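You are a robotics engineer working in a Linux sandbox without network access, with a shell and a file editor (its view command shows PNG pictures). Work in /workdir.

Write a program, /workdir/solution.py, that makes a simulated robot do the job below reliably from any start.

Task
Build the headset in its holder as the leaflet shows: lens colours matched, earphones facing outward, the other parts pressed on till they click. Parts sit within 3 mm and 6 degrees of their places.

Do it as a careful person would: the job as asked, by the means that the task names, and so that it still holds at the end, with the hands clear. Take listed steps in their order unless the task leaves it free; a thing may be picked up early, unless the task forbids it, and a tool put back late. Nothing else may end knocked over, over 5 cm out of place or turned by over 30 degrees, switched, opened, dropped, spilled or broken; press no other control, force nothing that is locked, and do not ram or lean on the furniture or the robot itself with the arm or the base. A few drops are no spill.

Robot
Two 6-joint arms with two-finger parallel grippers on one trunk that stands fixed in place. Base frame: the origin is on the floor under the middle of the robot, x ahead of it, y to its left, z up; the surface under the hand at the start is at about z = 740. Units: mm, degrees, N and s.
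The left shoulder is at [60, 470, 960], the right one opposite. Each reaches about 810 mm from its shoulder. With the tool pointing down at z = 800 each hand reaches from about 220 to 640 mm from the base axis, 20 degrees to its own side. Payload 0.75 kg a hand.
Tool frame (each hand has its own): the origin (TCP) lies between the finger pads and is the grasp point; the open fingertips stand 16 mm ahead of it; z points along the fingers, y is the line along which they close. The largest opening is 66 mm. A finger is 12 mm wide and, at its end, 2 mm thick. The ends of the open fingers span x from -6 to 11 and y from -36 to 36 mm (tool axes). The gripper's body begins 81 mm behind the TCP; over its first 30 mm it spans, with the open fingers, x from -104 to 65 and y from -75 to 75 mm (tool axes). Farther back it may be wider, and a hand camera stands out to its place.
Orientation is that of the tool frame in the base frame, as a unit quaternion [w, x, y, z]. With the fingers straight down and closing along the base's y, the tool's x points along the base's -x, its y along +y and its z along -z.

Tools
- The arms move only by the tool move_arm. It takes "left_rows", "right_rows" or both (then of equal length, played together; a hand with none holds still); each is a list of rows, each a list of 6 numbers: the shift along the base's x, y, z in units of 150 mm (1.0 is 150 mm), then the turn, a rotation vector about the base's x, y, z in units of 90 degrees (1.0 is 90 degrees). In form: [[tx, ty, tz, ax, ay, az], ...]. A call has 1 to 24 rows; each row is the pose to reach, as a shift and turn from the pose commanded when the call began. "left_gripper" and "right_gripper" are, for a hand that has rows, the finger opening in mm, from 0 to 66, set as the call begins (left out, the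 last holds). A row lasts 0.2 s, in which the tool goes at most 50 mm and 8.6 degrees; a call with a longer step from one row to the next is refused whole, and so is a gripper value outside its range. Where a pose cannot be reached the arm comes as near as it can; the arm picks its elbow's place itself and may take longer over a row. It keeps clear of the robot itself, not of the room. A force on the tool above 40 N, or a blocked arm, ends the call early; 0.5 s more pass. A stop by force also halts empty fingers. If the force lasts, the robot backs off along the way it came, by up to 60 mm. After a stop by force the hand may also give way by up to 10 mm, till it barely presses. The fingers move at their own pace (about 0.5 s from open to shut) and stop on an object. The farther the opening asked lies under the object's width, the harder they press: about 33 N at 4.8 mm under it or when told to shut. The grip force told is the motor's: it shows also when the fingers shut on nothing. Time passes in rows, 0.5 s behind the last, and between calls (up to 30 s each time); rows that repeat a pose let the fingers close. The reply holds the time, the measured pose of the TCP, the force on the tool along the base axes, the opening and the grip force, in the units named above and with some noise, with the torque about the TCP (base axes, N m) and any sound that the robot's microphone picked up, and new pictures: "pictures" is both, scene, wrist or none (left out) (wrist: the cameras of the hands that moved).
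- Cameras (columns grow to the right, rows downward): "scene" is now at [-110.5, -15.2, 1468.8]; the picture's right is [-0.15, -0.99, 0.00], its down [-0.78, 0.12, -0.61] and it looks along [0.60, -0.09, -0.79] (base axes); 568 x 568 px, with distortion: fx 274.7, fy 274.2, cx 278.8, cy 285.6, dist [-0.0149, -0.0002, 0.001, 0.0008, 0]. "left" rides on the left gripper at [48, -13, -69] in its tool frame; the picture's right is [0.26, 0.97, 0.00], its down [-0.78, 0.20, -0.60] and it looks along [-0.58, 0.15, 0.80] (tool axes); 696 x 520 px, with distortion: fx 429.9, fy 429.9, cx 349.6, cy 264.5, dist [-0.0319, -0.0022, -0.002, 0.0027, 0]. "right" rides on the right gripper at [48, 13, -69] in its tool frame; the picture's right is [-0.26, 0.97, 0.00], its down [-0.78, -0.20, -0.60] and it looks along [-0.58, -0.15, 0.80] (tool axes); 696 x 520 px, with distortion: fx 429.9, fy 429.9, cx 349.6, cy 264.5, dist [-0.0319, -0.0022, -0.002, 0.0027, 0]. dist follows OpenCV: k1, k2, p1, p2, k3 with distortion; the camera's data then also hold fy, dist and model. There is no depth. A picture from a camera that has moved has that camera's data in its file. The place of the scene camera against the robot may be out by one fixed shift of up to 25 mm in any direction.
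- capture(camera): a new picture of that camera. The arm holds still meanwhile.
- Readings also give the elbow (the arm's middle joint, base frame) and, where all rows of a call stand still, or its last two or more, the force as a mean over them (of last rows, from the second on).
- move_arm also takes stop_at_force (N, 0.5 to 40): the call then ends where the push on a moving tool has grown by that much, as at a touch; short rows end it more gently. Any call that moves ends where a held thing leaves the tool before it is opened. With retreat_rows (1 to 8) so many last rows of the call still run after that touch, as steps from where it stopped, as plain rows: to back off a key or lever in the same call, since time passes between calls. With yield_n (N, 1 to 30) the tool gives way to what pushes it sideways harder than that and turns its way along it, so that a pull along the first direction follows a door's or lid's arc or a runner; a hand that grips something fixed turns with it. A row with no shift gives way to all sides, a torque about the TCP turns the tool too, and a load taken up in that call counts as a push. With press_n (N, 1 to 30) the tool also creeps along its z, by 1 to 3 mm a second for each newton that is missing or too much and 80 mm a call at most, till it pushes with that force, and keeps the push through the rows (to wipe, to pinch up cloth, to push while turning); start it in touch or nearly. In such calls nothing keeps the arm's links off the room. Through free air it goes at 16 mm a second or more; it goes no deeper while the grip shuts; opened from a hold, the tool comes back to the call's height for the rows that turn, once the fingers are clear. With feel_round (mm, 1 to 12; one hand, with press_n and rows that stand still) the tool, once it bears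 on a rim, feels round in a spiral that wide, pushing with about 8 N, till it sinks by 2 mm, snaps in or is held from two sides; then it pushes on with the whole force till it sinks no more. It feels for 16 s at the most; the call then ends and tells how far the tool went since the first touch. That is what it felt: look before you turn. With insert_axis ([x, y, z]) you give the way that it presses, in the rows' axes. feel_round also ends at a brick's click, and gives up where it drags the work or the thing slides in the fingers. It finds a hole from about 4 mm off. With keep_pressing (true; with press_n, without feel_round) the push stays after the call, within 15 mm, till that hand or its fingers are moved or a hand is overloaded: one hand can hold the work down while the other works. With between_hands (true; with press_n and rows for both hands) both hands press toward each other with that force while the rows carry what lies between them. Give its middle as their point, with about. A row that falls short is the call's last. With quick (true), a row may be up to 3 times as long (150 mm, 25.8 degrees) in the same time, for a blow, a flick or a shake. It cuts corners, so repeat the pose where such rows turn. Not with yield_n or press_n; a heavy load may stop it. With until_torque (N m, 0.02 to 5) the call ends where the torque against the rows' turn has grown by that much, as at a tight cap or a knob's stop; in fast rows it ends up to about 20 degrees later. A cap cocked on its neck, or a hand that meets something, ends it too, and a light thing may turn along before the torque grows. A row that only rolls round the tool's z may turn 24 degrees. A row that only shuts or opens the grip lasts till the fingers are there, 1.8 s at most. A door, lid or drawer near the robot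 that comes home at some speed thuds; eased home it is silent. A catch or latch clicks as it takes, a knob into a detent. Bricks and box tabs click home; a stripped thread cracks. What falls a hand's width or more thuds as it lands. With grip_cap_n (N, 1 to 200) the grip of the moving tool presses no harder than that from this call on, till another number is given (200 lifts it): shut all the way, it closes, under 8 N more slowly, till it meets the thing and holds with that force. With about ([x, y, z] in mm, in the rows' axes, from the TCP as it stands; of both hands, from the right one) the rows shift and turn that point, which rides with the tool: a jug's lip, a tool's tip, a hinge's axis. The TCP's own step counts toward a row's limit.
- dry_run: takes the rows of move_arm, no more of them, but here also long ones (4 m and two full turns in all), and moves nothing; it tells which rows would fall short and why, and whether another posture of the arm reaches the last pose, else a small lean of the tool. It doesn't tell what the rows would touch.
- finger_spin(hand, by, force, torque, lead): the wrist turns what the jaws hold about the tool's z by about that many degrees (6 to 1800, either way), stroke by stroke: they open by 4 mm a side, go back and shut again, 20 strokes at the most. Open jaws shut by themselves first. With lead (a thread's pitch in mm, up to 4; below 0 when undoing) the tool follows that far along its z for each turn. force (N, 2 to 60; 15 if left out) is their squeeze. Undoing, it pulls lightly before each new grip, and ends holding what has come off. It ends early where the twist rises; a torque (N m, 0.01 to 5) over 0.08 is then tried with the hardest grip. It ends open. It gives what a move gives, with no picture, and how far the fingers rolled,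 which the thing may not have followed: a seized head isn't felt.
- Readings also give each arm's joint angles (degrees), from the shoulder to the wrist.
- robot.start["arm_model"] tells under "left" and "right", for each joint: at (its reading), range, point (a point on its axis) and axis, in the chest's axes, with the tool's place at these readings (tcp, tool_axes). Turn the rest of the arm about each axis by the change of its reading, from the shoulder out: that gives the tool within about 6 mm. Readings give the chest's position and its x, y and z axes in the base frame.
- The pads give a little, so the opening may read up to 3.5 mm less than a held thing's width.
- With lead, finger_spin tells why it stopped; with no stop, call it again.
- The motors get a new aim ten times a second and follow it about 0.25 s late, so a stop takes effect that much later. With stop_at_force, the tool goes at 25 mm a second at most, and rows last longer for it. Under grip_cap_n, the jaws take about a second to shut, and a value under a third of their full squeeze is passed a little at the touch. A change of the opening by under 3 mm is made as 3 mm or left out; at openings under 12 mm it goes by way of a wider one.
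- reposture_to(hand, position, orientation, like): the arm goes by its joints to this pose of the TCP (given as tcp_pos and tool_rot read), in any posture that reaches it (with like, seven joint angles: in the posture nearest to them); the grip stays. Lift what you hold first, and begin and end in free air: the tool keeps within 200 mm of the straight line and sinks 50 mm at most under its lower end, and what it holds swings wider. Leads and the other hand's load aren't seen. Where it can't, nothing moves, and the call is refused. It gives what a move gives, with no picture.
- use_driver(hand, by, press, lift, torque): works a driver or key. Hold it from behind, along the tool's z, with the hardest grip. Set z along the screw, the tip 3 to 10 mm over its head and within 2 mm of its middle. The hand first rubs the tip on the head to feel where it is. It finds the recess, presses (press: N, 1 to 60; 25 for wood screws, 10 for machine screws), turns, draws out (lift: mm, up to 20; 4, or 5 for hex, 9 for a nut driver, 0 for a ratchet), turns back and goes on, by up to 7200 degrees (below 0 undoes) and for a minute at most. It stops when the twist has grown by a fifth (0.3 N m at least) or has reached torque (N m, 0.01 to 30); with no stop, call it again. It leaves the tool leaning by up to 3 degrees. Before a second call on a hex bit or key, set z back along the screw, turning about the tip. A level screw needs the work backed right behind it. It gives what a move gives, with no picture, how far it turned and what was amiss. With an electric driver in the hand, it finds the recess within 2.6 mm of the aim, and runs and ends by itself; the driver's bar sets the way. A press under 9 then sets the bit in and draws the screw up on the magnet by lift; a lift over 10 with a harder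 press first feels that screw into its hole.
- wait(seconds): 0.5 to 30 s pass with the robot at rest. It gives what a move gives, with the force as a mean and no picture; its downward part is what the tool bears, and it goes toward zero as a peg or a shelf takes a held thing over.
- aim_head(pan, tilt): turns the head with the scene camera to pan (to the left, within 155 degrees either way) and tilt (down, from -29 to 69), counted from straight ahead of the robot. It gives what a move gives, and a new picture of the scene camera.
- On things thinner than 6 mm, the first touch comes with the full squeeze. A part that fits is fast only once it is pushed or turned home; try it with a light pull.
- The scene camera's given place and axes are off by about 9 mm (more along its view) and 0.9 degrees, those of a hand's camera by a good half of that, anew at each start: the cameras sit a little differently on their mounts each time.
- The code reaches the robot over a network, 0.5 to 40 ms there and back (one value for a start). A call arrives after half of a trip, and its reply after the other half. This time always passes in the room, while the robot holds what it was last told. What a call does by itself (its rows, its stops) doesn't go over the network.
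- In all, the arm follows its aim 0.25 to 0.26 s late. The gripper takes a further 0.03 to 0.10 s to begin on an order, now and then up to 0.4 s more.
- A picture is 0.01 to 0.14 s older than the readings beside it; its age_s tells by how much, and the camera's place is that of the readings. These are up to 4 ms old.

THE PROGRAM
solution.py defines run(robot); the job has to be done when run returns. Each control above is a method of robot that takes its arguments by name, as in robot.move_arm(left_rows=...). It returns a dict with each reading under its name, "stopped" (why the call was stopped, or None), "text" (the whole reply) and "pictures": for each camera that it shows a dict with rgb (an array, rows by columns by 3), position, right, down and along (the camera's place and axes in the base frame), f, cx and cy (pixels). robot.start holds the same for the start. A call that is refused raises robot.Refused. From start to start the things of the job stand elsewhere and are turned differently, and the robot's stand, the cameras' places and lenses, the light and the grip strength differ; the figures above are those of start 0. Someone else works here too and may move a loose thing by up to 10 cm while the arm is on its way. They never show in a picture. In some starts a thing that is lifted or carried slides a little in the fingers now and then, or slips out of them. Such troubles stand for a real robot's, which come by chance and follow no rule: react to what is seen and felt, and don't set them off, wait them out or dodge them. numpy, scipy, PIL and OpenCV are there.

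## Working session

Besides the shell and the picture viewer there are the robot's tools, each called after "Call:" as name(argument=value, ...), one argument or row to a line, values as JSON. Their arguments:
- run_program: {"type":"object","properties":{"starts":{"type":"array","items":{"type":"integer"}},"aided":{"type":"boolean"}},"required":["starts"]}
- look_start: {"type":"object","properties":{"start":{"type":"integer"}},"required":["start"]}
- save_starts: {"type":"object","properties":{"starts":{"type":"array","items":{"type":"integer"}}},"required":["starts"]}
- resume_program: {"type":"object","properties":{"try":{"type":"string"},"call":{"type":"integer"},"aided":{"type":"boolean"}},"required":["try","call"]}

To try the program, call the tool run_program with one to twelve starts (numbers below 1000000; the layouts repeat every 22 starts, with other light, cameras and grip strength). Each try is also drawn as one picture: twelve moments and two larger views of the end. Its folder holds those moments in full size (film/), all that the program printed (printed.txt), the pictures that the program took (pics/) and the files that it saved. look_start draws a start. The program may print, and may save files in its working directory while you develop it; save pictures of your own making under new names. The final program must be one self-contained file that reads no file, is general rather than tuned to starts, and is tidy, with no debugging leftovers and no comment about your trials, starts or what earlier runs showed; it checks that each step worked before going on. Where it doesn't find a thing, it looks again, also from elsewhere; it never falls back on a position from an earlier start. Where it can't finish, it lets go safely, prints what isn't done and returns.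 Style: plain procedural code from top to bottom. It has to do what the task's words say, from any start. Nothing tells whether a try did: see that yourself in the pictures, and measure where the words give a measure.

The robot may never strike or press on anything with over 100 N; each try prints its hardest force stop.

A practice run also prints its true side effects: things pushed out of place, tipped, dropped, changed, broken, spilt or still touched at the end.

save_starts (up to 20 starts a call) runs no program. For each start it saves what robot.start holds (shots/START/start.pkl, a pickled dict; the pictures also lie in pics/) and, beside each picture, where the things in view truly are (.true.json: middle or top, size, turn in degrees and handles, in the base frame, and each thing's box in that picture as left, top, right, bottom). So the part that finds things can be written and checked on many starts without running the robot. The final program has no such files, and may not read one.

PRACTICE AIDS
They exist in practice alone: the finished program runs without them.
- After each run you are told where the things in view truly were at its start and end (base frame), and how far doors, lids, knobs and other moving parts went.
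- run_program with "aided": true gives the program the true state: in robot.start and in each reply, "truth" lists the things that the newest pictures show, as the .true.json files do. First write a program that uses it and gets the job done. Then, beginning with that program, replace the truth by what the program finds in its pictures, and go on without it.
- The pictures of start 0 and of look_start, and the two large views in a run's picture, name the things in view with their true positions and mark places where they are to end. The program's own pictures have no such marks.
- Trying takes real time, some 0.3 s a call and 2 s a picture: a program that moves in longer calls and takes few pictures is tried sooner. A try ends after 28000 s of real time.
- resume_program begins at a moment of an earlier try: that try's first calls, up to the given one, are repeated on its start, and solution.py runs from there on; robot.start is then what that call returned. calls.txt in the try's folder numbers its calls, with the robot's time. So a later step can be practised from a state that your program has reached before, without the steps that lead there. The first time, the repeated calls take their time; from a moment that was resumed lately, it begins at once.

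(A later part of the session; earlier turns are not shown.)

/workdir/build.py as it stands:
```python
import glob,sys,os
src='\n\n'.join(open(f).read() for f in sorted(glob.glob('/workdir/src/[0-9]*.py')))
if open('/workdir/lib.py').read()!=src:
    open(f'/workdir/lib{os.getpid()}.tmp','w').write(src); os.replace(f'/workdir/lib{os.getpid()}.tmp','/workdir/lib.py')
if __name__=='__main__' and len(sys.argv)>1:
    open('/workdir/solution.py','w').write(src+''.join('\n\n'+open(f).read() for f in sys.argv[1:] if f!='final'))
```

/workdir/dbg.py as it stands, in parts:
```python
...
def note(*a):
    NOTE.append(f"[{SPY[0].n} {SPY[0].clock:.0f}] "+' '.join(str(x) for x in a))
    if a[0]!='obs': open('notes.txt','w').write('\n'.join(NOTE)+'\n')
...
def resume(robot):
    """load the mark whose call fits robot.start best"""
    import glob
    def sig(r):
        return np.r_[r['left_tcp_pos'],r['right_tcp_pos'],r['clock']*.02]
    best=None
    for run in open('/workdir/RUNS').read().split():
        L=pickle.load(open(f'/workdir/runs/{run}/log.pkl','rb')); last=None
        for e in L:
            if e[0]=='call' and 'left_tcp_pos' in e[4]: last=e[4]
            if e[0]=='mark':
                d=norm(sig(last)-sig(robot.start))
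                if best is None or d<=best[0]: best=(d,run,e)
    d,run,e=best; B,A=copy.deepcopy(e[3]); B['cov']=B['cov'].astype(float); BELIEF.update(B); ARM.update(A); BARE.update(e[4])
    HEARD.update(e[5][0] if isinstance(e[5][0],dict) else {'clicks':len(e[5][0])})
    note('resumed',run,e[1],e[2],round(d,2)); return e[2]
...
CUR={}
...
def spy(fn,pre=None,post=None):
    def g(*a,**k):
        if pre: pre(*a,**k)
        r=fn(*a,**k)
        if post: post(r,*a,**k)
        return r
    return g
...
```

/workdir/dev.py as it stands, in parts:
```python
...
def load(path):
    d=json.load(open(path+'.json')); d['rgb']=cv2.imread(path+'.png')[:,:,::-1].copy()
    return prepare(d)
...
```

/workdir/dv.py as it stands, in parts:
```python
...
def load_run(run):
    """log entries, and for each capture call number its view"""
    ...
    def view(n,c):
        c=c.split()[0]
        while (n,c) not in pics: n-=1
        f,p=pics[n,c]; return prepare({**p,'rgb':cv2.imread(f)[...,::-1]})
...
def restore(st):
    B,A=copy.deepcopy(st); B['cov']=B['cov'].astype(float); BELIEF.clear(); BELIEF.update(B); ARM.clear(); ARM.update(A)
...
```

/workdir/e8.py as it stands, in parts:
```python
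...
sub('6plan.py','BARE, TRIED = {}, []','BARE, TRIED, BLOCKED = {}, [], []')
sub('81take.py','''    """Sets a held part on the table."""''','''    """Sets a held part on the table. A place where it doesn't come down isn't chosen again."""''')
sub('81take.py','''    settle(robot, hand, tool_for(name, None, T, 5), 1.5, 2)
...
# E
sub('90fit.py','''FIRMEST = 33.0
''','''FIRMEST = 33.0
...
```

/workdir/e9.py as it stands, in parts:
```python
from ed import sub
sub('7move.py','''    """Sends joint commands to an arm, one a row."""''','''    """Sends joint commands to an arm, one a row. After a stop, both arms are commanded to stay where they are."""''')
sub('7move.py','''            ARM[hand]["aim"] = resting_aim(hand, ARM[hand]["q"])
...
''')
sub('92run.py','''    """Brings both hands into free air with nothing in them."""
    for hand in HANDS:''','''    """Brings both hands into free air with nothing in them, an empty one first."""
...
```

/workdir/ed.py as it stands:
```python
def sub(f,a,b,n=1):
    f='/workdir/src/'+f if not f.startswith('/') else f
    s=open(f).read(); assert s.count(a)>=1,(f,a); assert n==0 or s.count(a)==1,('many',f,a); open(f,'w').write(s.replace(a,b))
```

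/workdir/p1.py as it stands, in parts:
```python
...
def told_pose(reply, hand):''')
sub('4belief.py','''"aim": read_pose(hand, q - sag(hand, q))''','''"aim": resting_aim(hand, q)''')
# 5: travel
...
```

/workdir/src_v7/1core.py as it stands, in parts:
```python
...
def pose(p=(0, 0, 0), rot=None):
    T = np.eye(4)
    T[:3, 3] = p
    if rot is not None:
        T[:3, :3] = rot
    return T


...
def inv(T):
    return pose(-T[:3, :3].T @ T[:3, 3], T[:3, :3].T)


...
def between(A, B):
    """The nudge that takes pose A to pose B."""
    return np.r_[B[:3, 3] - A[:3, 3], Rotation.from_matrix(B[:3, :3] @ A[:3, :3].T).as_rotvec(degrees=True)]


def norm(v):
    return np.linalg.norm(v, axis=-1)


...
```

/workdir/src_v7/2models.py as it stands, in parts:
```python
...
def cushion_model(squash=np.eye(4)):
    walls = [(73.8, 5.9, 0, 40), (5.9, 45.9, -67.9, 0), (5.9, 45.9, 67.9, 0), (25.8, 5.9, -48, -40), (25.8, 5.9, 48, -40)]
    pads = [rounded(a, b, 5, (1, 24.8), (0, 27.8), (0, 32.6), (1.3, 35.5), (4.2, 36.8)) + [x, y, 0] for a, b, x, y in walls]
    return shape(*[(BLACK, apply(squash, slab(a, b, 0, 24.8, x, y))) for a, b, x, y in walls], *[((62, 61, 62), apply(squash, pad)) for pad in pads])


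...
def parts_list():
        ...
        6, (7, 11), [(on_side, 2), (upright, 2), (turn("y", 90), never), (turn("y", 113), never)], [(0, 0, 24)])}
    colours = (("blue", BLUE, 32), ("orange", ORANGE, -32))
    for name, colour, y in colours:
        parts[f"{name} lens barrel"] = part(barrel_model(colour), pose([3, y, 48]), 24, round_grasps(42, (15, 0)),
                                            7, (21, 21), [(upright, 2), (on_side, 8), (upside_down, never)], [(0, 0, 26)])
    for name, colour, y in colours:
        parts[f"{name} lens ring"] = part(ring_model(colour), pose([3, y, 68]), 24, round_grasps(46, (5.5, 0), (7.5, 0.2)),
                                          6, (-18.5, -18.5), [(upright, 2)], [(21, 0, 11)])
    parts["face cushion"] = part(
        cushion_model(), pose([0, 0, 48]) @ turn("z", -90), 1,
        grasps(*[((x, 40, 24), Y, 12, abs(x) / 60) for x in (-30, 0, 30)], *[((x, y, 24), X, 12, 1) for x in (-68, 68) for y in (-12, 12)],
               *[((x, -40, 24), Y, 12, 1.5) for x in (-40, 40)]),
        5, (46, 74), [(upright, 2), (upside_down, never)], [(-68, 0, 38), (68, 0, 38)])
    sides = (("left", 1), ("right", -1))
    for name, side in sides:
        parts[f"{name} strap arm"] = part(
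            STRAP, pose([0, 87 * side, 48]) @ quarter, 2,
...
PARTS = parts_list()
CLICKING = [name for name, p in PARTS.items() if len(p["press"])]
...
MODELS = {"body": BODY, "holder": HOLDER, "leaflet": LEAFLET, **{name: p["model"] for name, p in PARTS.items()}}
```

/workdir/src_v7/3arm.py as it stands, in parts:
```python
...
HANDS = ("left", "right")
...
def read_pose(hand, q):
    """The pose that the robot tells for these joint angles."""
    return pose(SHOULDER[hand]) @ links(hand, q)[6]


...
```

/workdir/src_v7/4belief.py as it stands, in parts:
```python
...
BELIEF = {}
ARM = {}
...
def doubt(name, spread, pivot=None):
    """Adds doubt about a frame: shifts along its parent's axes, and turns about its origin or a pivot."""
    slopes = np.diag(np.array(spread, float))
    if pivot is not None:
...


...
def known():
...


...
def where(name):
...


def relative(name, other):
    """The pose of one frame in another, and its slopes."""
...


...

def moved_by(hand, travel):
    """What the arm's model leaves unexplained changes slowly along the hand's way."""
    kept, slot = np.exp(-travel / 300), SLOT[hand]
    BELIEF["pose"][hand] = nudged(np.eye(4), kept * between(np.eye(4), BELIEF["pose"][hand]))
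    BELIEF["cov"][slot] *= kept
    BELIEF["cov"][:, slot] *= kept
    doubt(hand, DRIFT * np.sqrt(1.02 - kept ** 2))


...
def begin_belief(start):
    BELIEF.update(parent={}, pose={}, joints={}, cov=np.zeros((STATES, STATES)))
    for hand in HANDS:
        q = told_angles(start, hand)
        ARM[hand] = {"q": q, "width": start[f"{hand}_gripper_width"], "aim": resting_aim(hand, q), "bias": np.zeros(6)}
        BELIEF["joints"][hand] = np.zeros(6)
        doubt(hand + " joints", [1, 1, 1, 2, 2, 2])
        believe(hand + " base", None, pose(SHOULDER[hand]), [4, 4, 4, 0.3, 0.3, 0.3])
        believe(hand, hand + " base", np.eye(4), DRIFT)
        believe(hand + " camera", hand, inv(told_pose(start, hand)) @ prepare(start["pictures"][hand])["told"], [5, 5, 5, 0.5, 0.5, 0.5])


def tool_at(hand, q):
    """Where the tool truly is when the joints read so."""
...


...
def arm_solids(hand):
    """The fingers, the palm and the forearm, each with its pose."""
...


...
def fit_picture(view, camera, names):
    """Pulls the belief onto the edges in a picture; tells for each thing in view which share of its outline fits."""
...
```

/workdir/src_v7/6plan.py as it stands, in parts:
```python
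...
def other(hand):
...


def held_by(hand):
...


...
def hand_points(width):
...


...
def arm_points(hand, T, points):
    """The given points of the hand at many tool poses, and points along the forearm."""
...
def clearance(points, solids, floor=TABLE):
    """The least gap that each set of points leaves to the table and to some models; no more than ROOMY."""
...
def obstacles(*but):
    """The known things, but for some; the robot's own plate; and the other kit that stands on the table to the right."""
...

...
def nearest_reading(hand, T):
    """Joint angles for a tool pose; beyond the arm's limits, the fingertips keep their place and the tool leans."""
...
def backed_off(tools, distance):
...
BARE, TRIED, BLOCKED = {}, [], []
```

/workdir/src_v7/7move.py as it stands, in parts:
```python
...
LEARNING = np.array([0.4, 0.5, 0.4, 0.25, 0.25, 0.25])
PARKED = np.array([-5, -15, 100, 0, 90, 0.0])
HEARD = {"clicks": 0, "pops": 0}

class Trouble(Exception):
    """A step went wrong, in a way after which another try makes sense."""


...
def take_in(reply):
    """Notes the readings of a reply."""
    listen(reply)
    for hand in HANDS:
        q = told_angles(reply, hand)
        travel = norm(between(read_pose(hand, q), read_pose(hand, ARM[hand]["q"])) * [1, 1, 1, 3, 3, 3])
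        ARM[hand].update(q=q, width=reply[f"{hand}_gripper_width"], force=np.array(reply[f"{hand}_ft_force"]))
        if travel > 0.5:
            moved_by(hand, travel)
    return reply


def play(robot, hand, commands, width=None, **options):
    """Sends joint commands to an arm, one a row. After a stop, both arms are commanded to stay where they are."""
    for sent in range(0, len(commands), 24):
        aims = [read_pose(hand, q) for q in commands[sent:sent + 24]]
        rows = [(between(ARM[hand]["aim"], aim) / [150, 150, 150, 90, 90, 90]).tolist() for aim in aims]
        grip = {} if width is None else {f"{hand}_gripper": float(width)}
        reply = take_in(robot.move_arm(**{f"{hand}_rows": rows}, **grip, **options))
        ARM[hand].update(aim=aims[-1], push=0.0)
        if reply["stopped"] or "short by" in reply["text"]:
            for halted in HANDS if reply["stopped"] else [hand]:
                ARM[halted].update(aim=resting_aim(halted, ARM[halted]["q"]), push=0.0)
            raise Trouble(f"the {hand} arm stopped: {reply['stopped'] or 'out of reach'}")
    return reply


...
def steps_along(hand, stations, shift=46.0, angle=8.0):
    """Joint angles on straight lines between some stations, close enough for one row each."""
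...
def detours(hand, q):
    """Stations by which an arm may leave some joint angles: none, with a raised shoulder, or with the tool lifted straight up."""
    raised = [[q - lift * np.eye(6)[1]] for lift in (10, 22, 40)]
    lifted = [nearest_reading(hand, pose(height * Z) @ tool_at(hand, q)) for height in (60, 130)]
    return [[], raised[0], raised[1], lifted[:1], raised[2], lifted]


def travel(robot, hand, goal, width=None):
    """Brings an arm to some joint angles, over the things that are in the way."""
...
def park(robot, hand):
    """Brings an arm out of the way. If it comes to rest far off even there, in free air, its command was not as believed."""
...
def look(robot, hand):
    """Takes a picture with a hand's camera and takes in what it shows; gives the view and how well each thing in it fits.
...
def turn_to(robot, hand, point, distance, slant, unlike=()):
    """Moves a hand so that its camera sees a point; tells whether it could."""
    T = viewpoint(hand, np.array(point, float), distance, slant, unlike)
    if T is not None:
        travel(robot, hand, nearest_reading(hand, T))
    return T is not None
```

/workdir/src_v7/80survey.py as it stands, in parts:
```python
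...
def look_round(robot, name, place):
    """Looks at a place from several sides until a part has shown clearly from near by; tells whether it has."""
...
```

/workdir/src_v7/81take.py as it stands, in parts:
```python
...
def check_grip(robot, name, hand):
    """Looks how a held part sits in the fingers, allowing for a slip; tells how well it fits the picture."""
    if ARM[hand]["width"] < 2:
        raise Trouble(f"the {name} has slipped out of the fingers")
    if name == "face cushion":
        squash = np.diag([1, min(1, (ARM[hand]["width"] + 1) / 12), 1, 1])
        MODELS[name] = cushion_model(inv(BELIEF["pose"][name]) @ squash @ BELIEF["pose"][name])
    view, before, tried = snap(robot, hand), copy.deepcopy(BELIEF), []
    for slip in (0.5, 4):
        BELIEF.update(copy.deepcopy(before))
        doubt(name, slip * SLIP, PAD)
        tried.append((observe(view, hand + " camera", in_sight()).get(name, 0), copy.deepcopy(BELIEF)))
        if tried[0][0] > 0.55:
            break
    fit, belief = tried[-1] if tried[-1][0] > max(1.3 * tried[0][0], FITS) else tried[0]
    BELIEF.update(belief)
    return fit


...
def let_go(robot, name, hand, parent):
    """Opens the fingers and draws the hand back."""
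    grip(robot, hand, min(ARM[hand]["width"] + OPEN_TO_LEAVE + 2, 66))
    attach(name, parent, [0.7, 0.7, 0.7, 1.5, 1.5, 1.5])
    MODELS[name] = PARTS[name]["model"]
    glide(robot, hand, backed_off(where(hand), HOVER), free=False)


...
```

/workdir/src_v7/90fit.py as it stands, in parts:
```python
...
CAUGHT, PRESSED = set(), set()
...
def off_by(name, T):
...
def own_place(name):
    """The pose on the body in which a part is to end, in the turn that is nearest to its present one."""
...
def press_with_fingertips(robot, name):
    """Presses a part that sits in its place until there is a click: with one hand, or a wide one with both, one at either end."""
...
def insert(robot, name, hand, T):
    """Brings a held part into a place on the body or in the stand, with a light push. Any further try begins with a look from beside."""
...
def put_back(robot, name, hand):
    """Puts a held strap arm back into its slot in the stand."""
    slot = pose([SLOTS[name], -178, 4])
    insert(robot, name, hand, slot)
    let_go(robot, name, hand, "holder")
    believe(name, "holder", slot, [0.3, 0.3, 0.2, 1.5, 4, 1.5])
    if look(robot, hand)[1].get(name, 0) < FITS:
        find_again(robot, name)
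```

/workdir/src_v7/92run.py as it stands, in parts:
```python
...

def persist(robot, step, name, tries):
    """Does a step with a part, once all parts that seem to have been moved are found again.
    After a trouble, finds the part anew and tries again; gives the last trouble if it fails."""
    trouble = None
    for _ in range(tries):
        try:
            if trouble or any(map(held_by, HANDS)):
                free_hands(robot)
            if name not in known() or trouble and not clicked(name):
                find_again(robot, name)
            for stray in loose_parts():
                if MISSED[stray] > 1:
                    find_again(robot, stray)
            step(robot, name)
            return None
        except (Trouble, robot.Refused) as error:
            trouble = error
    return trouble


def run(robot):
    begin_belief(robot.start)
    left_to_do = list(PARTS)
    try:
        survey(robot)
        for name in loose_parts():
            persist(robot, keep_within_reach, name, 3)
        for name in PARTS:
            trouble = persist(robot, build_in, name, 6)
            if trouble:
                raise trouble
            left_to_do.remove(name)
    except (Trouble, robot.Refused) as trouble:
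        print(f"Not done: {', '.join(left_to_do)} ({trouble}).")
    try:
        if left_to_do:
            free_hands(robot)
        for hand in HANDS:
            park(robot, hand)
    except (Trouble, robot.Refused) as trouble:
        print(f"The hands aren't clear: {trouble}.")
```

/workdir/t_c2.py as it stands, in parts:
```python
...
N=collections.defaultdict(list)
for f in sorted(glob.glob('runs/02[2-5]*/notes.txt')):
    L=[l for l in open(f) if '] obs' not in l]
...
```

```bash
cd /workdir; cat > t_cu.py <<'EOF'
from dv import *
import glob,re,sys
n='face cushion'; R=[]
for f in sorted(glob.glob('runs/02[23459]*/log.pkl')):
    run=f.split('/')[1]; L=pickle.load(open(f,'rb'))
    notes=[l for l in open(f.replace('log.pkl','notes.txt')) if '] obs' not in l]
    ks=[i for i,l in enumerate(notes) if 'INSERT face' in l]
    if not ks: continue
    k=ks[0]; c0=int(notes[k][1:].split()[0]); h=notes[k].split()[5]
    rest=list(itertools.takewhile(lambda l:'let go' not in l and 'TROUBLE' not in l and 'BESIDE' not in l,notes[k:]))
    grips=[int(l[1:].split()[0]) for l in rest if ' grip ' in l]
    ok='let go' in notes[k+len(rest)] and run!='025_start140'
    O=[e for e in L if e[0]=='observe' and c0<=e[1]<=grips[2]]
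    firsts={}
    for e in O: firsts.setdefault(e[1],e)
    cs=sorted(firsts)
    G=[firsts[c][4][0]['pose'][n] for c in cs]   # before: lift check, hover check, catch look, after-catch check, final check
    restore(firsts[cs[-1]][4]); H=relative(h,'body')[0]
    T=pose(2*Z)@PARTS[n]['goal']
    E=np.array([between(T,H@g) for g in G])
    R.append((run,ok,E)); print(run,int(ok),h[0],' | '.join(' '.join(f'{x:4.1f}' for x in e) for e in E[:4]),flush=True)
pickle.dump(R,open('cu.pkl','wb'))
E=np.array([e[:5] for _,ok,e in R if ok and len(e)>=5]); print(len(E)); print('mean',E.mean(0)); print('std',E.std(0))
EOF
OMP_NUM_THREADS=1 python3 t_cu.py
```

```text
022_start66 1 r  0.7  0.6 -2.2  0.6 -0.5 -0.0 |  0.3  0.1 -2.2 -0.2 -0.2  0.2 |  0.3  0.1 -2.2 -0.2 -0.2  0.2 |  0.3  0.1 -2.2 -0.2 -0.2  0.2
022_start67 1 l  1.2 -1.9 -0.8 -1.7  0.5  0.2 |  0.8 -1.6 -0.4 -1.7  0.9 -0.3 |  0.8 -0.7 -2.0  0.6  0.8 -0.3 |  0.8 -0.5 -2.0  0.7  0.7 -0.3
022_start69 1 r  0.8 -0.4 -2.4 -1.5  0.5 -0.1 |  0.2  0.2 -2.2 -1.4  0.8  0.7 |  0.2  0.2 -2.2 -1.4  0.8  0.7 |  0.2  0.2 -2.2 -1.4  0.8  0.7
022_start72 1 l -0.1  1.8 -3.4  2.1  0.4 -0.0 | -0.3  0.3 -3.1  1.6  1.0 -0.3 | -0.3  0.3 -3.1  1.6  1.0 -0.3 | -0.3  0.3 -3.1  1.6  1.0 -0.3
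022_start73 1 l  0.2 -0.3 -3.3  0.8  0.8  0.2 |  0.3  0.1 -2.3  0.6  0.7  0.1 |  0.3  0.1 -2.3  0.6  0.7  0.1 |  0.3  0.1 -2.3  0.6  0.7  0.1
022_start75 1 l -0.8 -0.2 -3.7  1.1  0.6 -0.3 | -0.7  0.5 -2.8  1.3  0.7 -0.4 | -0.7  0.5 -2.8  1.2  0.7 -0.4 | -0.7  0.5 -2.8  1.3  0.7 -0.4
022_start78 1 l -1.0  1.2 -4.8  1.5  2.3 -0.5 | -0.9  2.1 -5.6  1.4  1.7 -0.1 | -0.5  0.2 -2.4  1.2  0.4 -0.6 | -0.5  0.2 -2.4  1.2  0.4 -0.6
022_start80 1 l -0.2  2.0 -1.7  0.1  0.2  0.4 | -0.5  2.1 -2.5  0.5  0.2  0.5 | -0.5  2.5 -2.8  1.0  0.4  0.8 | -0.5  2.5 -2.8  1.0  0.4  0.8
022_start81 1 r  0.8  1.4 -2.6 -1.5  0.3  0.3 |  0.6  1.6 -2.6 -1.3  0.6  0.9 |  0.6  1.6 -2.6 -1.3  0.6  0.9 |  0.6  0.4 -1.4 -1.1  0.4  0.2
022_start84 1 l  1.5 -0.6 -1.4 -1.0  0.7 -0.7 |  1.3 -0.7 -1.7 -0.7  0.6 -0.4 |  1.8 -0.6 -2.4 -0.1 -0.4 -0.2 |  1.8 -0.6 -2.4 -0.1 -0.4 -0.2
022_start85 1 l -0.3  2.1 -3.7  1.7  0.7  0.4 | -0.4  1.7 -3.6  1.7  1.0  0.1 | -0.4  1.7 -3.6  1.7  1.0  0.1 | -0.5  1.7 -3.6  1.7  1.0  0.1
023_start101 1 l -0.1 -0.6 -4.3  1.7  1.2  0.4 |  0.3  0.7 -3.5  1.9  1.0  0.4 |  0.3  0.6 -2.0  1.1  0.7  0.3 |  0.3  0.6 -2.0  1.1  0.7  0.3
023_start104 1 l -0.6 -0.5 -5.2  0.9  2.3 -0.1 | -1.0  1.2 -7.3  2.6  2.5  0.2 |  0.2 -1.1 -0.7  0.7  0.7 -0.4 |  0.2 -1.1 -0.7  0.7  0.7 -0.4
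023_start105 1 l  0.2 -0.0 -4.7  2.8  1.4 -0.7 |  0.4 -0.8 -5.2  2.3  1.6 -0.6 |  0.7 -0.7 -3.3  1.2  1.0 -0.2 |  0.7 -0.7 -3.3  1.2  1.0 -0.2
023_start108 1 r  0.6  0.5 -1.8 -0.3  0.3  0.4 |  1.1  1.1 -1.5  0.4  0.4  0.2 |  1.1  1.1 -1.4  0.5  0.4  0.1 |  1.0 -0.6 -0.5 -0.1  0.0 -0.1
023_start109 1 l  0.2 -0.3 -2.9  1.0  1.0 -0.3 |  0.6 -0.3 -2.1  0.8  0.5 -0.4 |  0.8  0.3 -1.8  0.9  0.5  0.1 |  0.8  0.3 -1.8  0.9  0.5  0.1
023_start90 1 r  0.6 -0.1 -0.8 -0.2  1.6 -0.1 |  0.3 -0.8 -1.5 -0.9  1.4  0.4 |  0.3 -0.8 -1.5 -0.9  1.4  0.4 |  0.3 -0.8 -1.5 -0.9  1.4  0.4
023_start92 1 l -0.2  0.1 -3.3  0.8  1.1 -0.0 | -0.3 -0.3 -2.7  0.6  1.1 -0.3 |  0.3  1.0 -2.1  1.0  0.7  0.3 |  0.3  1.0 -2.1  1.0  0.7  0.3
023_start93 1 l  0.1 -0.1 -1.5 -0.1  0.8 -0.3 |  0.0  0.2 -2.7  0.6  0.5 -0.1 |  0.3  0.2 -1.7  0.8  0.0 -0.1 |  0.3  0.2 -1.8  0.9  0.0 -0.1
023_start95 1 l -0.0  0.9 -3.1  1.5  0.3  0.2 | -0.5  0.6 -2.7  1.3  0.6 -0.4 | -0.5  0.6 -2.7  1.3  0.6 -0.4 | -0.5  0.6 -2.7  1.3  0.6 -0.4
023_start96 1 l -0.9  1.2 -3.8  1.3  2.3 -0.2 | -1.0  0.6 -4.1  1.4  2.1 -0.4 | -0.4 -0.2 -1.7  0.9  0.5 -0.8 | -0.4 -0.2 -1.7  0.9  0.5 -0.8
023_start98 1 r  0.2  1.3  2.2  2.0 -0.3  0.7 |  0.5  1.2  2.1  1.1 -0.1  0.6 | -0.3  1.5  2.6  1.4  0.2  0.5 | -0.3  1.5  2.6  1.4  0.2  0.5
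023_start99 1 r -0.3  1.2 -4.4 -1.4  1.8  0.8 |  0.2  1.1 -3.7 -1.1  1.6  0.5 |  0.7  0.9 -3.3 -1.1  1.0  0.1 |  0.7  0.6 -3.2 -1.2  1.1 -0.0
024_start110 1 r  0.2  1.7 -1.7  3.0  0.5  1.2 |  0.6  1.2 -1.4  2.1  0.9  0.9 |  0.0 -1.5  1.7  1.2 -0.0  0.5 |  0.0 -1.5  1.7  1.2 -0.0  0.5
024_start111 1 l -0.8 -0.8  7.9 -0.1  0.4 -0.1 | -0.8 -0.8  7.9 -0.1  0.4 -0.1 | -0.8 -0.8  7.9 -0.1  0.4 -0.1 | -0.8 -0.8  7.9 -0.1  0.4 -0.1
024_start112 1 r  0.3 -0.7 -0.9 -0.5  1.7  0.4 | -0.2 -0.6 -1.4 -1.1  1.8  0.4 |  0.3 -0.2 -1.6 -1.1  0.6  0.1 |  0.3 -0.2 -1.6 -1.1  0.6  0.1
024_start113 1 r -0.0 -0.3 -3.5 -1.2  0.9  0.6 | -0.1  1.1 -2.9 -0.8  1.2  1.0 | -0.1  1.1 -2.9 -0.8  1.2  1.0 | -0.1  1.1 -2.9 -0.8  1.2  0.9
024_start114 1 l  0.5  0.6 -3.2  1.6  0.4  0.7 | -0.4  0.2 -3.1  1.4  0.9 -0.4 | -0.2  1.0 -2.2  1.2  0.8  0.0 | -0.2  1.0 -2.2  1.2  0.8  0.0
024_start115 1 l -0.8  0.9 -2.1  1.0  0.7 -0.5 | -1.1  1.9 -3.9  0.5  0.5 -0.8 | -0.6  1.3 -2.8  1.2  0.2 -0.3 | -0.6  1.3 -2.8  1.2  0.2 -0.3
024_start116 1 l -0.6  2.6 -2.8  1.3  0.3  0.3 | -0.9  1.5 -2.3  1.1  0.7 -0.1 | -0.9  1.5 -2.3  1.1  0.7 -0.1 | -0.9  1.5 -2.3  1.1  0.7 -0.1
024_start117 1 l  0.3 -0.4 -2.0  0.2  0.2  0.2 |  0.1 -0.3 -1.3  0.2  0.0 -0.2 |  0.2 -0.3 -1.3  0.2  0.0 -0.2 |  0.2 -0.3 -1.3  0.2  0.0 -0.2
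024_start118 1 l -0.6  1.8 -1.7 -0.1  1.7 -0.6 | -1.0  0.5 -1.8 -0.2  1.4 -0.9 |  0.1  0.1  1.0 -0.7 -0.2 -0.6 |  0.1  0.1  1.0 -0.7 -0.2 -0.6
024_start119 1 l -1.3  0.1 -4.3  1.3  1.7 -0.7 | -0.9  0.6 -3.9  1.4  1.5 -0.5 | -0.3  0.8 -3.4  1.4  0.8 -0.2 | -0.3  0.8 -3.4  1.4  0.8 -0.2
024_start120 1 r  1.0  0.4 -1.5  1.7 -1.1  0.9 |  1.2  0.9 -0.9  1.1 -0.8  0.5 |  0.2  0.8  1.3  0.9  0.4  0.5 |  0.2  0.8  1.3  0.9  0.4  0.5
024_start121 1 r  0.1 -0.1 -3.4 -1.5  1.1  0.6 |  0.0  0.2 -3.1 -1.3  1.4  0.9 |  0.8  0.0 -1.9 -0.9  0.5  0.3 |  0.7  0.0 -1.9 -0.9  0.5  0.3
025_start122 1 l -0.1  2.6 -3.4  1.4  0.5  0.2 | -0.1  0.8 -2.6  1.1  0.5 -0.0 | -0.1  0.8 -2.6  1.1  0.5 -0.0 | -0.1  0.8 -2.6  1.1  0.5 -0.0
025_start123 1 l  0.1  1.0 -3.1  2.0  0.8  0.6 | -0.5  0.5 -2.2  1.2  1.1 -0.2 | -0.6  0.5 -2.2  1.2  1.1 -0.2 | -0.6  0.5 -2.2  1.2  1.1 -0.2
025_start124 1 l  0.4 -0.1 -1.4 -1.1  0.5  0.1 |  0.2  0.7 -2.3 -0.7  0.5  0.4 |  0.5  0.4 -1.3 -0.5 -0.1  0.4 |  0.5  0.4 -1.3 -0.5 -0.1  0.4
025_start125 1 l  1.0  0.3 -1.3  0.2 -0.2  1.0 |  0.5 -0.5 -0.7 -0.2 -0.2  0.0 |  0.5 -0.5 -0.7 -0.2 -0.2 -0.0 |  0.5 -0.5 -0.7 -0.2 -0.2 -0.0
025_start127 1 l  0.8 -0.0 -2.2  1.4  0.1  1.2 |  0.3 -0.0 -1.2  1.3  0.2  0.3 |  0.2 -0.1 -1.2  1.3  0.2  0.3 |  0.2 -0.1 -1.2  1.3  0.2  0.3
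025_start128 1 l  0.5 -0.2 -1.0 -1.0  0.7 -0.3 |  0.2 -0.2 -1.7  0.1  1.0 -0.6 |  0.7 -0.3 -1.7 -0.1 -0.1 -0.3 |  0.7 -0.3 -1.7 -0.1 -0.2 -0.3
025_start129 1 l  0.4  1.9 -3.1  0.7  0.0  0.6 |  0.1  0.2 -2.7  0.4  0.5 -0.0 |  0.1  0.2 -2.7  0.4  0.5 -0.0 |  0.1  0.2 -2.7  0.4  0.5 -0.0
025_start130 1 r  0.3  0.8 -1.5 -0.1  0.3  0.9 |  0.9 -0.3 -3.3 -2.1 -0.0  0.7 |  0.9 -0.3 -3.3 -2.1 -0.0  0.7 |  0.1  0.9 -1.2 -0.0  0.1  0.5
025_start131 1 l  0.8  0.8 -3.1  1.2  0.8  0.3 |  0.3  0.1 -2.7  0.8  1.2 -0.2 |  1.1  0.8 -2.2  1.0  0.4  0.1 |  1.0  0.8 -2.2  1.0  0.4  0.1
025_start136 1 l  0.5  0.0 -1.9  0.2 -0.3  0.2 |  0.7 -0.4 -1.5 -0.1 -0.2  0.2 |  0.6 -0.4 -1.6 -0.1 -0.2  0.2 |  0.6 -0.4 -1.6 -0.1 -0.2  0.1
025_start140 0 l -0.7 -1.1  0.1 -5.4  3.2  0.8 | -0.8 -0.7 -2.1 -4.8  3.1  1.2 |  0.2 -2.0  1.3 -2.2 -0.3 -0.1 |  0.2 -2.0  1.3 -2.2 -0.3 -0.1
029_start126 1 l -1.2 -0.8 -2.1 -0.6  0.9 -0.7 | -1.2  0.8 -3.6  0.4  0.7 -0.1 | -0.9  1.2 -3.4  1.5 -0.0 -0.1 | -0.9  1.2 -3.4  1.5 -0.0 -0.1
029_start141 1 l -1.3  0.1 -5.2  1.2  1.6 -0.3 | -1.6  0.6 -4.2  1.1  1.9 -0.6 | -1.5  0.6 -4.2  1.1  1.9 -0.6 | -1.5  0.6 -4.2  1.1  1.9 -0.6
029_start142 0 r  1.3  3.0  2.8 -0.5  3.4  0.3 |  1.5  4.7  2.0 -2.1  3.5 -0.1 |  1.9  0.1  6.8  1.1  1.0  0.6 |  1.9  0.1  6.8  1.1  1.0  0.6
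029_start143 1 r  0.2  0.9 -3.8 -1.5  1.2  0.4 |  0.2  0.9 -3.2 -1.4  1.4  0.8 |  0.2  0.9 -3.2 -1.4  1.4  0.8 |  0.6  0.0 -2.1 -1.3  0.8  0.0
029_start144 1 l -0.9  1.5 -2.9  1.9  0.4 -0.0 | -0.8  1.7 -2.5  1.9  0.3 -0.3 |  0.3  2.3 -1.3  1.5 -0.6  0.6 |  0.3  2.3 -1.4  1.5 -0.5  0.6
029_start145 1 l  0.6 -0.8 -2.6  0.7  0.4  0.1 |  0.6 -0.6 -1.7  0.5  0.2 -0.4 |  0.6 -0.6 -1.7  0.5  0.2 -0.4 |  0.7  1.0 -1.0  0.8  0.1  0.4
029_start146 1 l  0.4 -1.2  2.6 -3.6 -0.8 -0.2 |  0.0  0.0  0.5 -3.0 -0.9 -0.2 |  0.0  0.0  0.5 -3.0 -0.9 -0.2 | -0.0 -0.3  2.0 -2.9 -1.5 -0.0
029_start147 1 r  0.9  0.4 -2.6 -1.6  0.2 -0.0 |  0.2  0.5 -1.9 -1.6 -0.0  1.0 |  0.2  0.5 -1.9 -1.6  0.0  1.0 |  0.3 -0.4 -1.4 -1.2  0.3  0.0
029_start148 1 l  0.4 -0.7  0.1 -1.9  0.2 -0.3 |  0.3 -0.2 -2.0 -1.1 -0.1  0.1 |  0.2 -0.1 -2.1 -1.2 -0.0  0.2 |  0.2 -0.1 -2.1 -1.2 -0.0  0.2
029_start149 1 l  0.6  0.1 -1.7  0.9  0.3  0.1 |  0.4  0.7 -1.5  0.9  0.8  0.0 |  0.3  0.7 -1.4  0.8  0.8  0.0 |  0.3  0.6 -1.4  0.8  0.8 -0.0
029_start150 0 l  0.5  3.6  4.4  4.5  0.3 -0.6 |  0.2  3.4  5.1  3.5  0.6 -0.1 |  0.9  2.1  4.4  2.0  0.4  0.1 |  0.9  2.1  4.4  2.0  0.4  0.1
029_start151 1 l -0.7  0.5 -3.7  1.3  1.4 -0.2 | -0.7  0.3 -4.1  1.4  1.7 -0.5 | -0.3  0.6 -3.4  1.3  1.1 -0.1 | -0.3  0.6 -3.4  1.3  1.1 -0.1
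55
mean [[ 0.08  0.4  -2.3   0.38  0.68  0.14]
 [-0.04  0.41 -2.3   0.32  0.76  0.05]
 [ 0.13  0.37 -1.74  0.32  0.45  0.08]
 [ 0.12  0.33 -1.6   0.37  0.42  0.04]
 [ 0.33  0.22 -0.89 -0.04 -0.09  0.  ]]
std [[0.66 0.97 2.05 1.35 0.72 0.48]
 [0.66 0.8  2.   1.22 0.7  0.48]
 [0.58 0.81 1.85 1.09 0.53 0.42]
 [0.57 0.79 1.87 1.02 0.54 0.36]
 [0.56 0.59 0.84 0.14 0.17 0.17]]
```

```bash
cd /workdir; cat > t_cu2.py <<'EOF'
from dv import *
import glob,re,sys
n='face cushion'
for f in sorted(glob.glob('runs/029*/log.pkl'))+['runs/025_start140/log.pkl']:
    run=f.split('/')[1]; L,view=load_run(run)
    notes=[l for l in open(f.replace('log.pkl','notes.txt')) if '] obs' not in l]
    k=[i for i,l in enumerate(notes) if 'INSERT face' in l][0]; c0=int(notes[k][1:].split()[0]); h=notes[k].split()[5]
    firsts={}
    for e in L:
        if e[0]=='observe' and c0<=e[1]: firsts.setdefault(e[1],e)
    out=[]
    for c in sorted(firsts)[1:3]:
        e=firsts[c]; v=view(c,e[2]); fs=[]
        for r in (0.76,0.84,0.92,1.0):
            restore(e[4]); G=BELIEF['pose'][n]; MODELS[n]=cushion_model(inv(G)@np.diag([1,r,1,1])@G)
            fs.append(fit_picture(v,e[2],e[3]).get(n,0))
        out.append(f"w{ARM[h]['width']} {np.round(fs,2)}")
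    print(run,out,flush=True)
EOF
OMP_NUM_THREADS=1 python3 t_cu2.py
```

```text
029_start126 ['w9.7 [0.26 0.33 0.61 0.36]', 'w11.0 [0.19 0.21 0.43 0.55]']
029_start141 ['w9.5 [0.31 0.42 0.46 0.42]', 'w11.0 [0.25 0.36 0.42 0.49]']
029_start142 ['w9.5 [0.25 0.51 0.45 0.44]', 'w11.1 [0.07 0.3  0.6  0.35]']
029_start143 ['w9.6 [0.28 0.35 0.41 0.35]', 'w11.0 [0.4  0.43 0.46 0.54]']
029_start144 ['w9.9 [0.24 0.38 0.44 0.37]', 'w11.2 [0.26 0.27 0.33 0.47]']
029_start145 ['w9.6 [0.34 0.42 0.41 0.34]', 'w11.2 [0.31 0.42 0.4  0.47]']
029_start146 ['w9.5 [0.28 0.33 0.48 0.34]', 'w11.2 [0.19 0.33 0.41 0.5 ]']
029_start147 ['w9.6 [0.33 0.41 0.39 0.34]', 'w11.0 [0.37 0.45 0.45 0.43]']
029_start148 ['w8.1 [0.72 0.32 0.38 0.14]', 'w11.0 [0.11 0.1  0.18 0.36]']
029_start149 ['w9.9 [0.23 0.44 0.35 0.31]', 'w11.0 [0.19 0.38 0.45 0.42]']
029_start150 ['w9.7 [0.24 0.46 0.5  0.39]', 'w10.8 [0.13 0.31 0.46 0.43]']
029_start151 ['w8.9 [0.4  0.47 0.4  0.39]', 'w11.1 [0.26 0.29 0.41 0.49]']
025_start140 ['w8.9 [0.21 0.4  0.44 0.27]', 'w11.1 [0.24 0.39 0.43 0.44]']
```

```bash
cd /workdir; python3 t_calls.py 029_start151 358 370 | cut -c1-200; cat > t_way.py <<'EOF'
from dv import *
L,view=load_run('029_start151')
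e=[e for e in L if e[0]=='observe' and e[1]<=363][-1]; restore(e[4]); print(e[1],e[2],ARM['left']['q'],ARM['right']['q'])
hand='left'; start=ARM[hand]['q']; points=hand_points(round(ARM[hand]['width']))
names=[n for n in known()]+['plate','next','fingers','palm','forearm']
solids=obstacles()+arm_solids('right')
back=[nearest_reading(hand,backed_off(tool_at(hand,start),d)) for d in (60,120)]
for lv in detours(hand,start)+[back[:1],back]:
    stations=[start,*lv,PARKED]
    T=np.array([tool_at(hand,q) for q in [start]+steps_along(hand,stations,14,5)])
    fe=np.minimum(norm(T[:,:3,3]-T[0,:3,3]),norm(T[:,:3,3]-T[-1,:3,3])); sw=arm_points(hand,T,points); sw[...,3]+=np.minimum(fe/4,20)[:,None]
    print(len(lv),{n:round(g,1) for n,s in zip(names,solids) if (g:=clearance(sw,[s],0).min())<3})
EOF
OMP_NUM_THREADS=1 python3 t_way.py
```

```text
358 capture {'camera': 'right'}
359 left 24 tcp [388.4 -19.  895.5] aimprev [ 353.2  497.9 1099. ] q [ 69.4  35.8   0.   86.9 -73.3  44.9   4.8] F [-1.4  2.9  1.6] 
360 left 1 tcp [388.3 -19.  894.5] aimprev [390.9 -22.8 905.1] q [ 69.4  36.    0.   86.9 -73.3  44.9   4.8] F [-0.2  3.6  1.5] 
361 capture {'camera': 'left'}
362 left 13 tcp [368.3 -74.1 906.8] aimprev [390.9 -22.8 905.1] q [ 77.   49.7   0.   74.3 -96.   63.8 -62.5] F [-1.5  8.2  2.1] 
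363 capture {'camera': 'left'}
364 left 1 tcp [368.2 -74.3 906.9] aimprev [366.8 -78.7 919.8] q [ 77.   49.7   0.   74.3 -96.   63.8 -62.5] F [-1.5  7.1  2.1] 
365 left 1 tcp [368.2 -73.9 906.6] aimprev [366.8 -78.7 919.8] q [ 77.   49.7   0.   74.3 -95.9  63.8 -62.5] F [-0.9  3.2  1.7] 
366 left 5 tcp [324.  -65.9 910.3] aimprev [366.8 -78.7 919.8] q [ 81.8  46.6   0.   80.  -94.2  67.9 -60.2] F [ 1.7 -7.9 -3.9] 
367 right 1 tcp [ 489.3 -102.2  906.7] aimprev [490.9 -99.6 918.9] q [  44.5   38.6    0.    62.5  -11.9   68.7 -129.6] F [-2.1 -1.8  0.8] 
368 right 4 tcp [ 487.6 -103.9  935.2] aimprev [490.9 -99.6 918.9] q [  44.5   37.4    0.    59.   -11.5   73.9 -130.7] F [ 1.3  0.9 -4.1] 
369 left 24 tcp [ 388.1  479.8 1072. ] aimprev [322.2 -68.1 933. ] q [  4.6  -8.1   0.   97.5 -10.5  87.9  -6.5] F [ 6.6 -1.4  1.6] 
370 left 4 tcp [ 356.7  495.1 1094.3] aimprev [ 386.2  480.6 1078.8] q [ -4.8 -14.8   0.   99.4  -0.1  90.3   0.3] F [ 4.7 -0.5  4. ] 
363 left camera [ 77.02  49.66  74.37 -95.98  63.83 -62.51] [  44.49   38.5    62.61  -11.91   68.76 -129.56]
0 {'palm': np.float64(-22.8)}
1 {'palm': np.float64(-21.7)}
1 {'palm': np.float64(-21.9)}
1 {'palm': np.float64(-26.4)}
1 {'palm': np.float64(-22.0)}
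2 {'palm': np.float64(-22.3)}
1 {'plate': np.float64(-23.9), 'palm': np.float64(-0.5)}
2 {'plate': np.float64(-25.5)}
```

```bash
cd /workdir; cat > e10.py <<'EOF'
from ed import sub
# commands stay within the joints' ranges
sub('7move.py','''PARKED = np.array''','''JOINT_RANGES = np.array([(-173, -102, 17, -173, 4, -173), (173, 69.5, 176, 173, 125, 173)])
PARKED = np.array''')
sub('7move.py','''        aims = [read_pose(hand, q) for q in commands[sent:sent + 24]]
''','''        aims = [read_pose(hand, np.clip(q, *JOINT_RANGES)) for q in commands[sent:sent + 24]]
''')
sub('7move.py','''        ARM[hand].update(aim=aims[-1], push=0.0)
        if reply["stopped"] or "short by" in reply["text"]:
''','''        fell_short = "short by" in reply["text"] and not ARM[hand]["push"]
        ARM[hand].update(aim=aims[-1], push=0.0)
        if reply["stopped"] or fell_short:
''')
sub('7move.py','''"""Sends joint commands to an arm, one a row. After a stop, both arms are commanded to stay where they are."""''',
'''"""Sends joint commands to an arm, one a row. After a stop, both arms are commanded to stay where they are.
    A push that falls short goes on, so it is no reason to break off."""''')
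sub('4belief.py','''"bias": np.zeros(6)}''','''"bias": np.zeros(6), "push": 0.0}''')
# the cushion's shape follows the opening
sub('81take.py','''    if name == "face cushion":
        squash = np.diag([1, min(1, (ARM[hand]["width"] + 1) / 12), 1, 1])
        MODELS[name] = cushion_model(inv(BELIEF["pose"][name]) @ squash @ BELIEF["pose"][name])
''','')
sub('7move.py','''    """Notes the readings of a reply."""''','''    """Notes the readings of a reply. A held cushion is squashed as a whole, as much as its wall between the fingers."""''')
sub('7move.py','''            moved_by(hand, travel)
''','''            moved_by(hand, travel)
        if held_by(hand) == "face cushion":
            held, squash = BELIEF["pose"]["face cushion"], np.diag([1, np.clip((ARM[hand]["width"] + 1) / 12, 0.6, 1), 1, 1])
            MODELS["face cushion"] = cushion_model(inv(held) @ squash @ held)
''')
sub('81take.py','''    MODELS[name] = PARTS[name]["model"]
''','')
sub('92run.py','''                MODELS[name] = PARTS[name]["model"]
''','')
# looking with open fingers; one more detour
sub('7move.py','''        travel(robot, hand, nearest_reading(hand, T))
    return T is not None''','''        travel(robot, hand, nearest_reading(hand, T), 66)
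    return T is not None''')
sub('7move.py','''"""Moves a hand so that its camera sees a point; tells whether it could."""''','''"""Opens a hand and moves it so that its camera sees a point; tells whether it could."""''')
sub('7move.py','''none, with a raised shoulder, or with the tool lifted straight up."""''','''none, with a raised shoulder, with the tool lifted or drawn back."""''')
sub('7move.py','''    return [[], raised[0], raised[1], lifted[:1], raised[2], lifted]''','''    return [[], raised[0], raised[1], lifted[:1], raised[2], lifted, [nearest_reading(hand, backed_off(tool_at(hand, q), 45))]]''')
sub('90fit.py','''    insert(robot, name, hand, slot)
''','''    insert(robot, name, hand, slot)
    CAUGHT.discard(name)
''')
# the last check
sub('92run.py','''def persist(''','''def askew(name):
    off = off_by(name, own_place(name))
    return norm(off[:3]) > 2.5 or norm(off[3:5]) > 5


def look_over(robot):
    """Looks the built headset over from both sides, allowing for parts that have been pushed since they went in."""
    for name in PARTS:
        doubt(name, [1.5] * 3 + [2] * 3)
    for hand in HANDS:
        park(robot, other(hand))
        for height, slant in ((70, 30), (150, 55)):
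            if turn_to(robot, hand, where("body")[:3, 3] + height * Z, 260, slant):
                look(robot, hand)


def set_right(robot, name):
    """Presses a part again if a closer look confirms that it sits askew."""
    if look_round(robot, name, where(name)[:3, 3]) and askew(name):
        if name in CLICKING:
            press_with_fingertips(robot, name)
        if look_round(robot, name, where(name)[:3, 3]) and askew(name):
            raise Trouble(f"the {name} sits askew")


def persist(''')
sub('92run.py','''            left_to_do.remove(name)
''','''            left_to_do.remove(name)
        look_over(robot)
        for name in filter(askew, list(PARTS)[::-1]):
            left_to_do.append(name)
            trouble = persist(robot, set_right, name, 2)
            if trouble:
                raise trouble
            left_to_do.remove(name)
''')
sub('/workdir/dbg.py','''class Trouble(''','''def offs(): return ' '.join(f"{n.replace(' ','')[:9]}:{norm(o[:3]):.1f}/{norm(o[3:5]):.1f}" for n in PARTS for o in [off_by(n,own_place(n))])
look_over=spy(look_over,None,lambda r,robot:note('OVER',offs()))
set_right=spy(set_right,lambda robot,name:(CUR.clear(),note('SET RIGHT',name)),lambda r,robot,name:note(' right?',offs()))
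class Trouble(''')
sub('/workdir/dbg.py','''BELIEF.update(B); ARM.update(A); BARE''','''BELIEF.update(B); ARM.update(A); [ARM[h].setdefault('push',0.0) for h in HANDS]; BARE''')
EOF
python3 e10.py && python3 build.py dbg.py; echo 029_start146 > RUNS; grep -n 'push' src/*.py | grep ARM
```

```text
src/4belief.py:112:        ARM[hand] = {"q": q, "width": start[f"{hand}_gripper_width"], "aim": resting_aim(hand, q), "bias": np.zeros(6), "push": 0.0}
src/7move.py:50:        fell_short = "short by" in reply["text"] and not ARM[hand]["push"]
src/7move.py:51:        ARM[hand].update(aim=aims[-1], push=0.0)
src/7move.py:54:                ARM[halted].update(aim=resting_aim(halted, ARM[halted]["q"]), push=0.0)
src/7move.py:132:    ARM[hand]["push"] = -forces[-1][2]
src/90fit.py:80:    bear(robot, hand, tools, -np.outer(np.interp(range(count), [-1, 3], [ARM[hand]["push"], force]), Z), point)
src/90fit.py:93:    bear(robot, hand, [where(hand)] * 6, -np.outer(np.linspace(ARM[hand]["push"], 6, 7)[1:], Z), point)
```

Call:
resume_program(
  try="029_start146",
  call=487,
)

```text
start 146: the program ran to its end; ended at 1103 s after 165 calls; force stops 3, the hardest at 40 N; side effects: none; picture: runs/030_start146/film.png
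truly, at the start (base frame, mm): earphone middle [451.0, -122.0, 758.0], turned 26.0 degrees; earphone middle [672.0, -155.0, 758.0], turned -164.0 degrees; nose guard middle [536.0, 151.0, 747.0], turned 6.0 degrees; blue lens barrel middle [352.0, 137.0, 753.0], turned -22.0 degrees; orange lens barrel middle [644.0, 142.0, 753.0], turned 146.0 degrees; blue lens ring middle [437.0, -34.0, 745.0], turned 6.0 degrees; orange lens ring middle [365.0, 30.0, 745.0], turned -166.0 degrees; face cushion middle [411.0, 276.0, 759.0], turned 155.0 degrees; strap arm middle [467.0, -193.0, 808.0], turned 0.0 degrees; strap arm middle [527.0, -193.0, 808.0], turned 0.0 degrees; head band middle [505.0, -393.0, 761.0], turned -165.0 degrees; strap dial middle [569.0, 206.0, 747.0], turned 75.0 degrees; headset body middle [547.0, -15.0, 777.0], turned -90.0 degrees
truly, at the end (base frame, mm): earphone middle [570.0, 209.0, 852.0], turned 51.0 degrees; earphone middle [454.0, 67.0, 879.0], turned -129.0 degrees; nose guard middle [486.0, 148.0, 807.0], turned 49.0 degrees; blue lens barrel middle [535.0, 149.0, 809.0], turned 59.0 degrees; orange lens barrel middle [494.0, 101.0, 817.0], turned 108.0 degrees; blue lens ring middle [534.0, 150.0, 822.0], turned -62.0 degrees; orange lens ring middle [494.0, 103.0, 829.0], turned -172.0 degrees; face cushion middle [512.0, 128.0, 818.0], turned -129.0 degrees; strap arm middle [567.0, 203.0, 849.0], turned 51.0 degrees; strap arm middle [458.0, 70.0, 875.0], turned -129.0 degrees; head band middle [512.0, 154.0, 951.0], turned 51.0 degrees; strap dial middle [512.0, 162.0, 993.0], turned 74.0 degrees; short divider middle [607.0, -580.0, 766.0], turned -90.0 degrees; short divider middle [647.0, -580.0, 766.0], turned -90.0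 degrees
```

```bash
cd /workdir; grep -v '] obs' runs/030_start146/notes.txt | sed -n '/let go/,$p' | cut -c1-260; cat runs/030_start146/printed.txt
```

```text
[30 825]  let go [ 4.   2.7  0.2 -1.3 -0.9  0.8]  
[40 842] OVER noseguard:1.4/2.5 bluelensb:3.3/5.2 orangelen:6.3/4.9 bluelensr:4.0/7.6 orangelen:0.6/0.7 facecushi:0.2/0.4 leftstrap:0.6/0.3 rightstra:1.5/1.6 leftearph:0.5/1.3 rightearp:0.8/1.5 headband:0.4/0.3 strapdial:0.6/0.5
[40 842] SET RIGHT blue lens ring
[45 852] POKE blue lens ring
[52 867]   bear l 5 [-4.  3.  8.] [541.  18. 817.]  
[53 869]   bear l 10 [-1.  0. 10.] [541.  18. 817.]  
[54 871]   bear l 15 [-2.  1. 18.] [541.  18. 817.]  
[55 873]   bear l 20 [ 2. -3. 21.] [541.  18. 817.]  
[56 875]   bear l 25 [-1. -0. 24.] [541.  18. 817.]  
[57 877]   bear l 30 [-2.  1. 30.] [541.  18. 817.]  
[58 879]   bear l 34 [-1. -2. 35.] [541.  18. 817.]  
[59 881]   bear l 6 [-0. -4.  8.] [541.  18. 817.]  
[61 887]   ! move_arm pop 
[64 891] TROUBLE the blue lens ring sits askew
[68 896] SET RIGHT blue lens ring
[72 902] POKE blue lens ring
[77 911]   bear l 5 [-4.  5.  8.] [544.  18. 816.]  
[78 913]   bear l 10 [-1.  1. 12.] [544.  18. 816.]  
[79 915]   bear l 15 [-1.  1. 14.] [544.  18. 816.]  
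[80 916]   bear l 20 [ 0. -0. 18.] [544.  18. 816.]  
[81 918]   bear l 25 [ 2. -0. 22.] [544.  18. 816.]  
[82 920]   bear l 30 [ 5. -8. 26.] [544.  18. 816.]  
[83 922]   bear l 34 [ 4. -7. 30.] [544.  18. 816.]  
[84 924]   bear l 38 [ 6. -8. 31.] [544.  18. 816.]  
[85 926]   bear l 42 [ 6. -7. 35.] [544.  18. 816.]  
[86 928]   bear l 6 [ 3. -4.  7.] [544.  18. 816.]  
[110 978]  right? noseguard:0.4/1.2 bluelensb:3.0/5.8 orangelen:5.5/6.3 bluelensr:3.3/7.5 orangelen:0.4/0.5 facecushi:0.3/0.1 leftstrap:1.2/0.5 rightstra:0.4/0.2 leftearph:0.5/1.1 rightearp:0.6/1.4 headband:0.4/0.2 strapdial:0.7/0.4
[110 978] SET RIGHT orange lens barrel
[133 1031]  right? noseguard:0.4/1.2 bluelensb:3.0/5.8 orangelen:5.4/6.3 bluelensr:3.3/7.6 orangelen:0.4/0.5 facecushi:0.3/0.1 leftstrap:1.2/0.5 rightstra:0.4/0.3 leftearph:0.5/1.1 rightearp:0.5/1.4 headband:0.3/0.3 strapdial:0.7/0.4
[133 1031] SET RIGHT blue lens barrel
[136 1039]   ! move_arm snap stopped in row 7 (left hand): the force on the tool passed its limit at 40 N (the readings are from after the stop); the commanded pose is now the measured one
[136 1039] TROUBLE the left arm stopped: stopped in row 7 (left hand): the force on the tool passed its limit at 40 N (the readings are from after the stop); the commanded pose is now the measured one
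[140 1042] SET RIGHT blue lens barrel
[163 1092]  right? noseguard:0.4/1.2 bluelensb:3.0/5.8 orangelen:5.4/6.3 bluelensr:3.3/7.6 orangelen:0.4/0.5 facecushi:0.3/0.1 leftstrap:1.2/0.5 rightstra:0.4/0.3 leftearph:0.5/1.1 rightearp:0.5/1.4 headband:0.3/0.3 strapdial:0.7/0.4
[165 1103] END {'clicks': 10, 'pops': 1}
```

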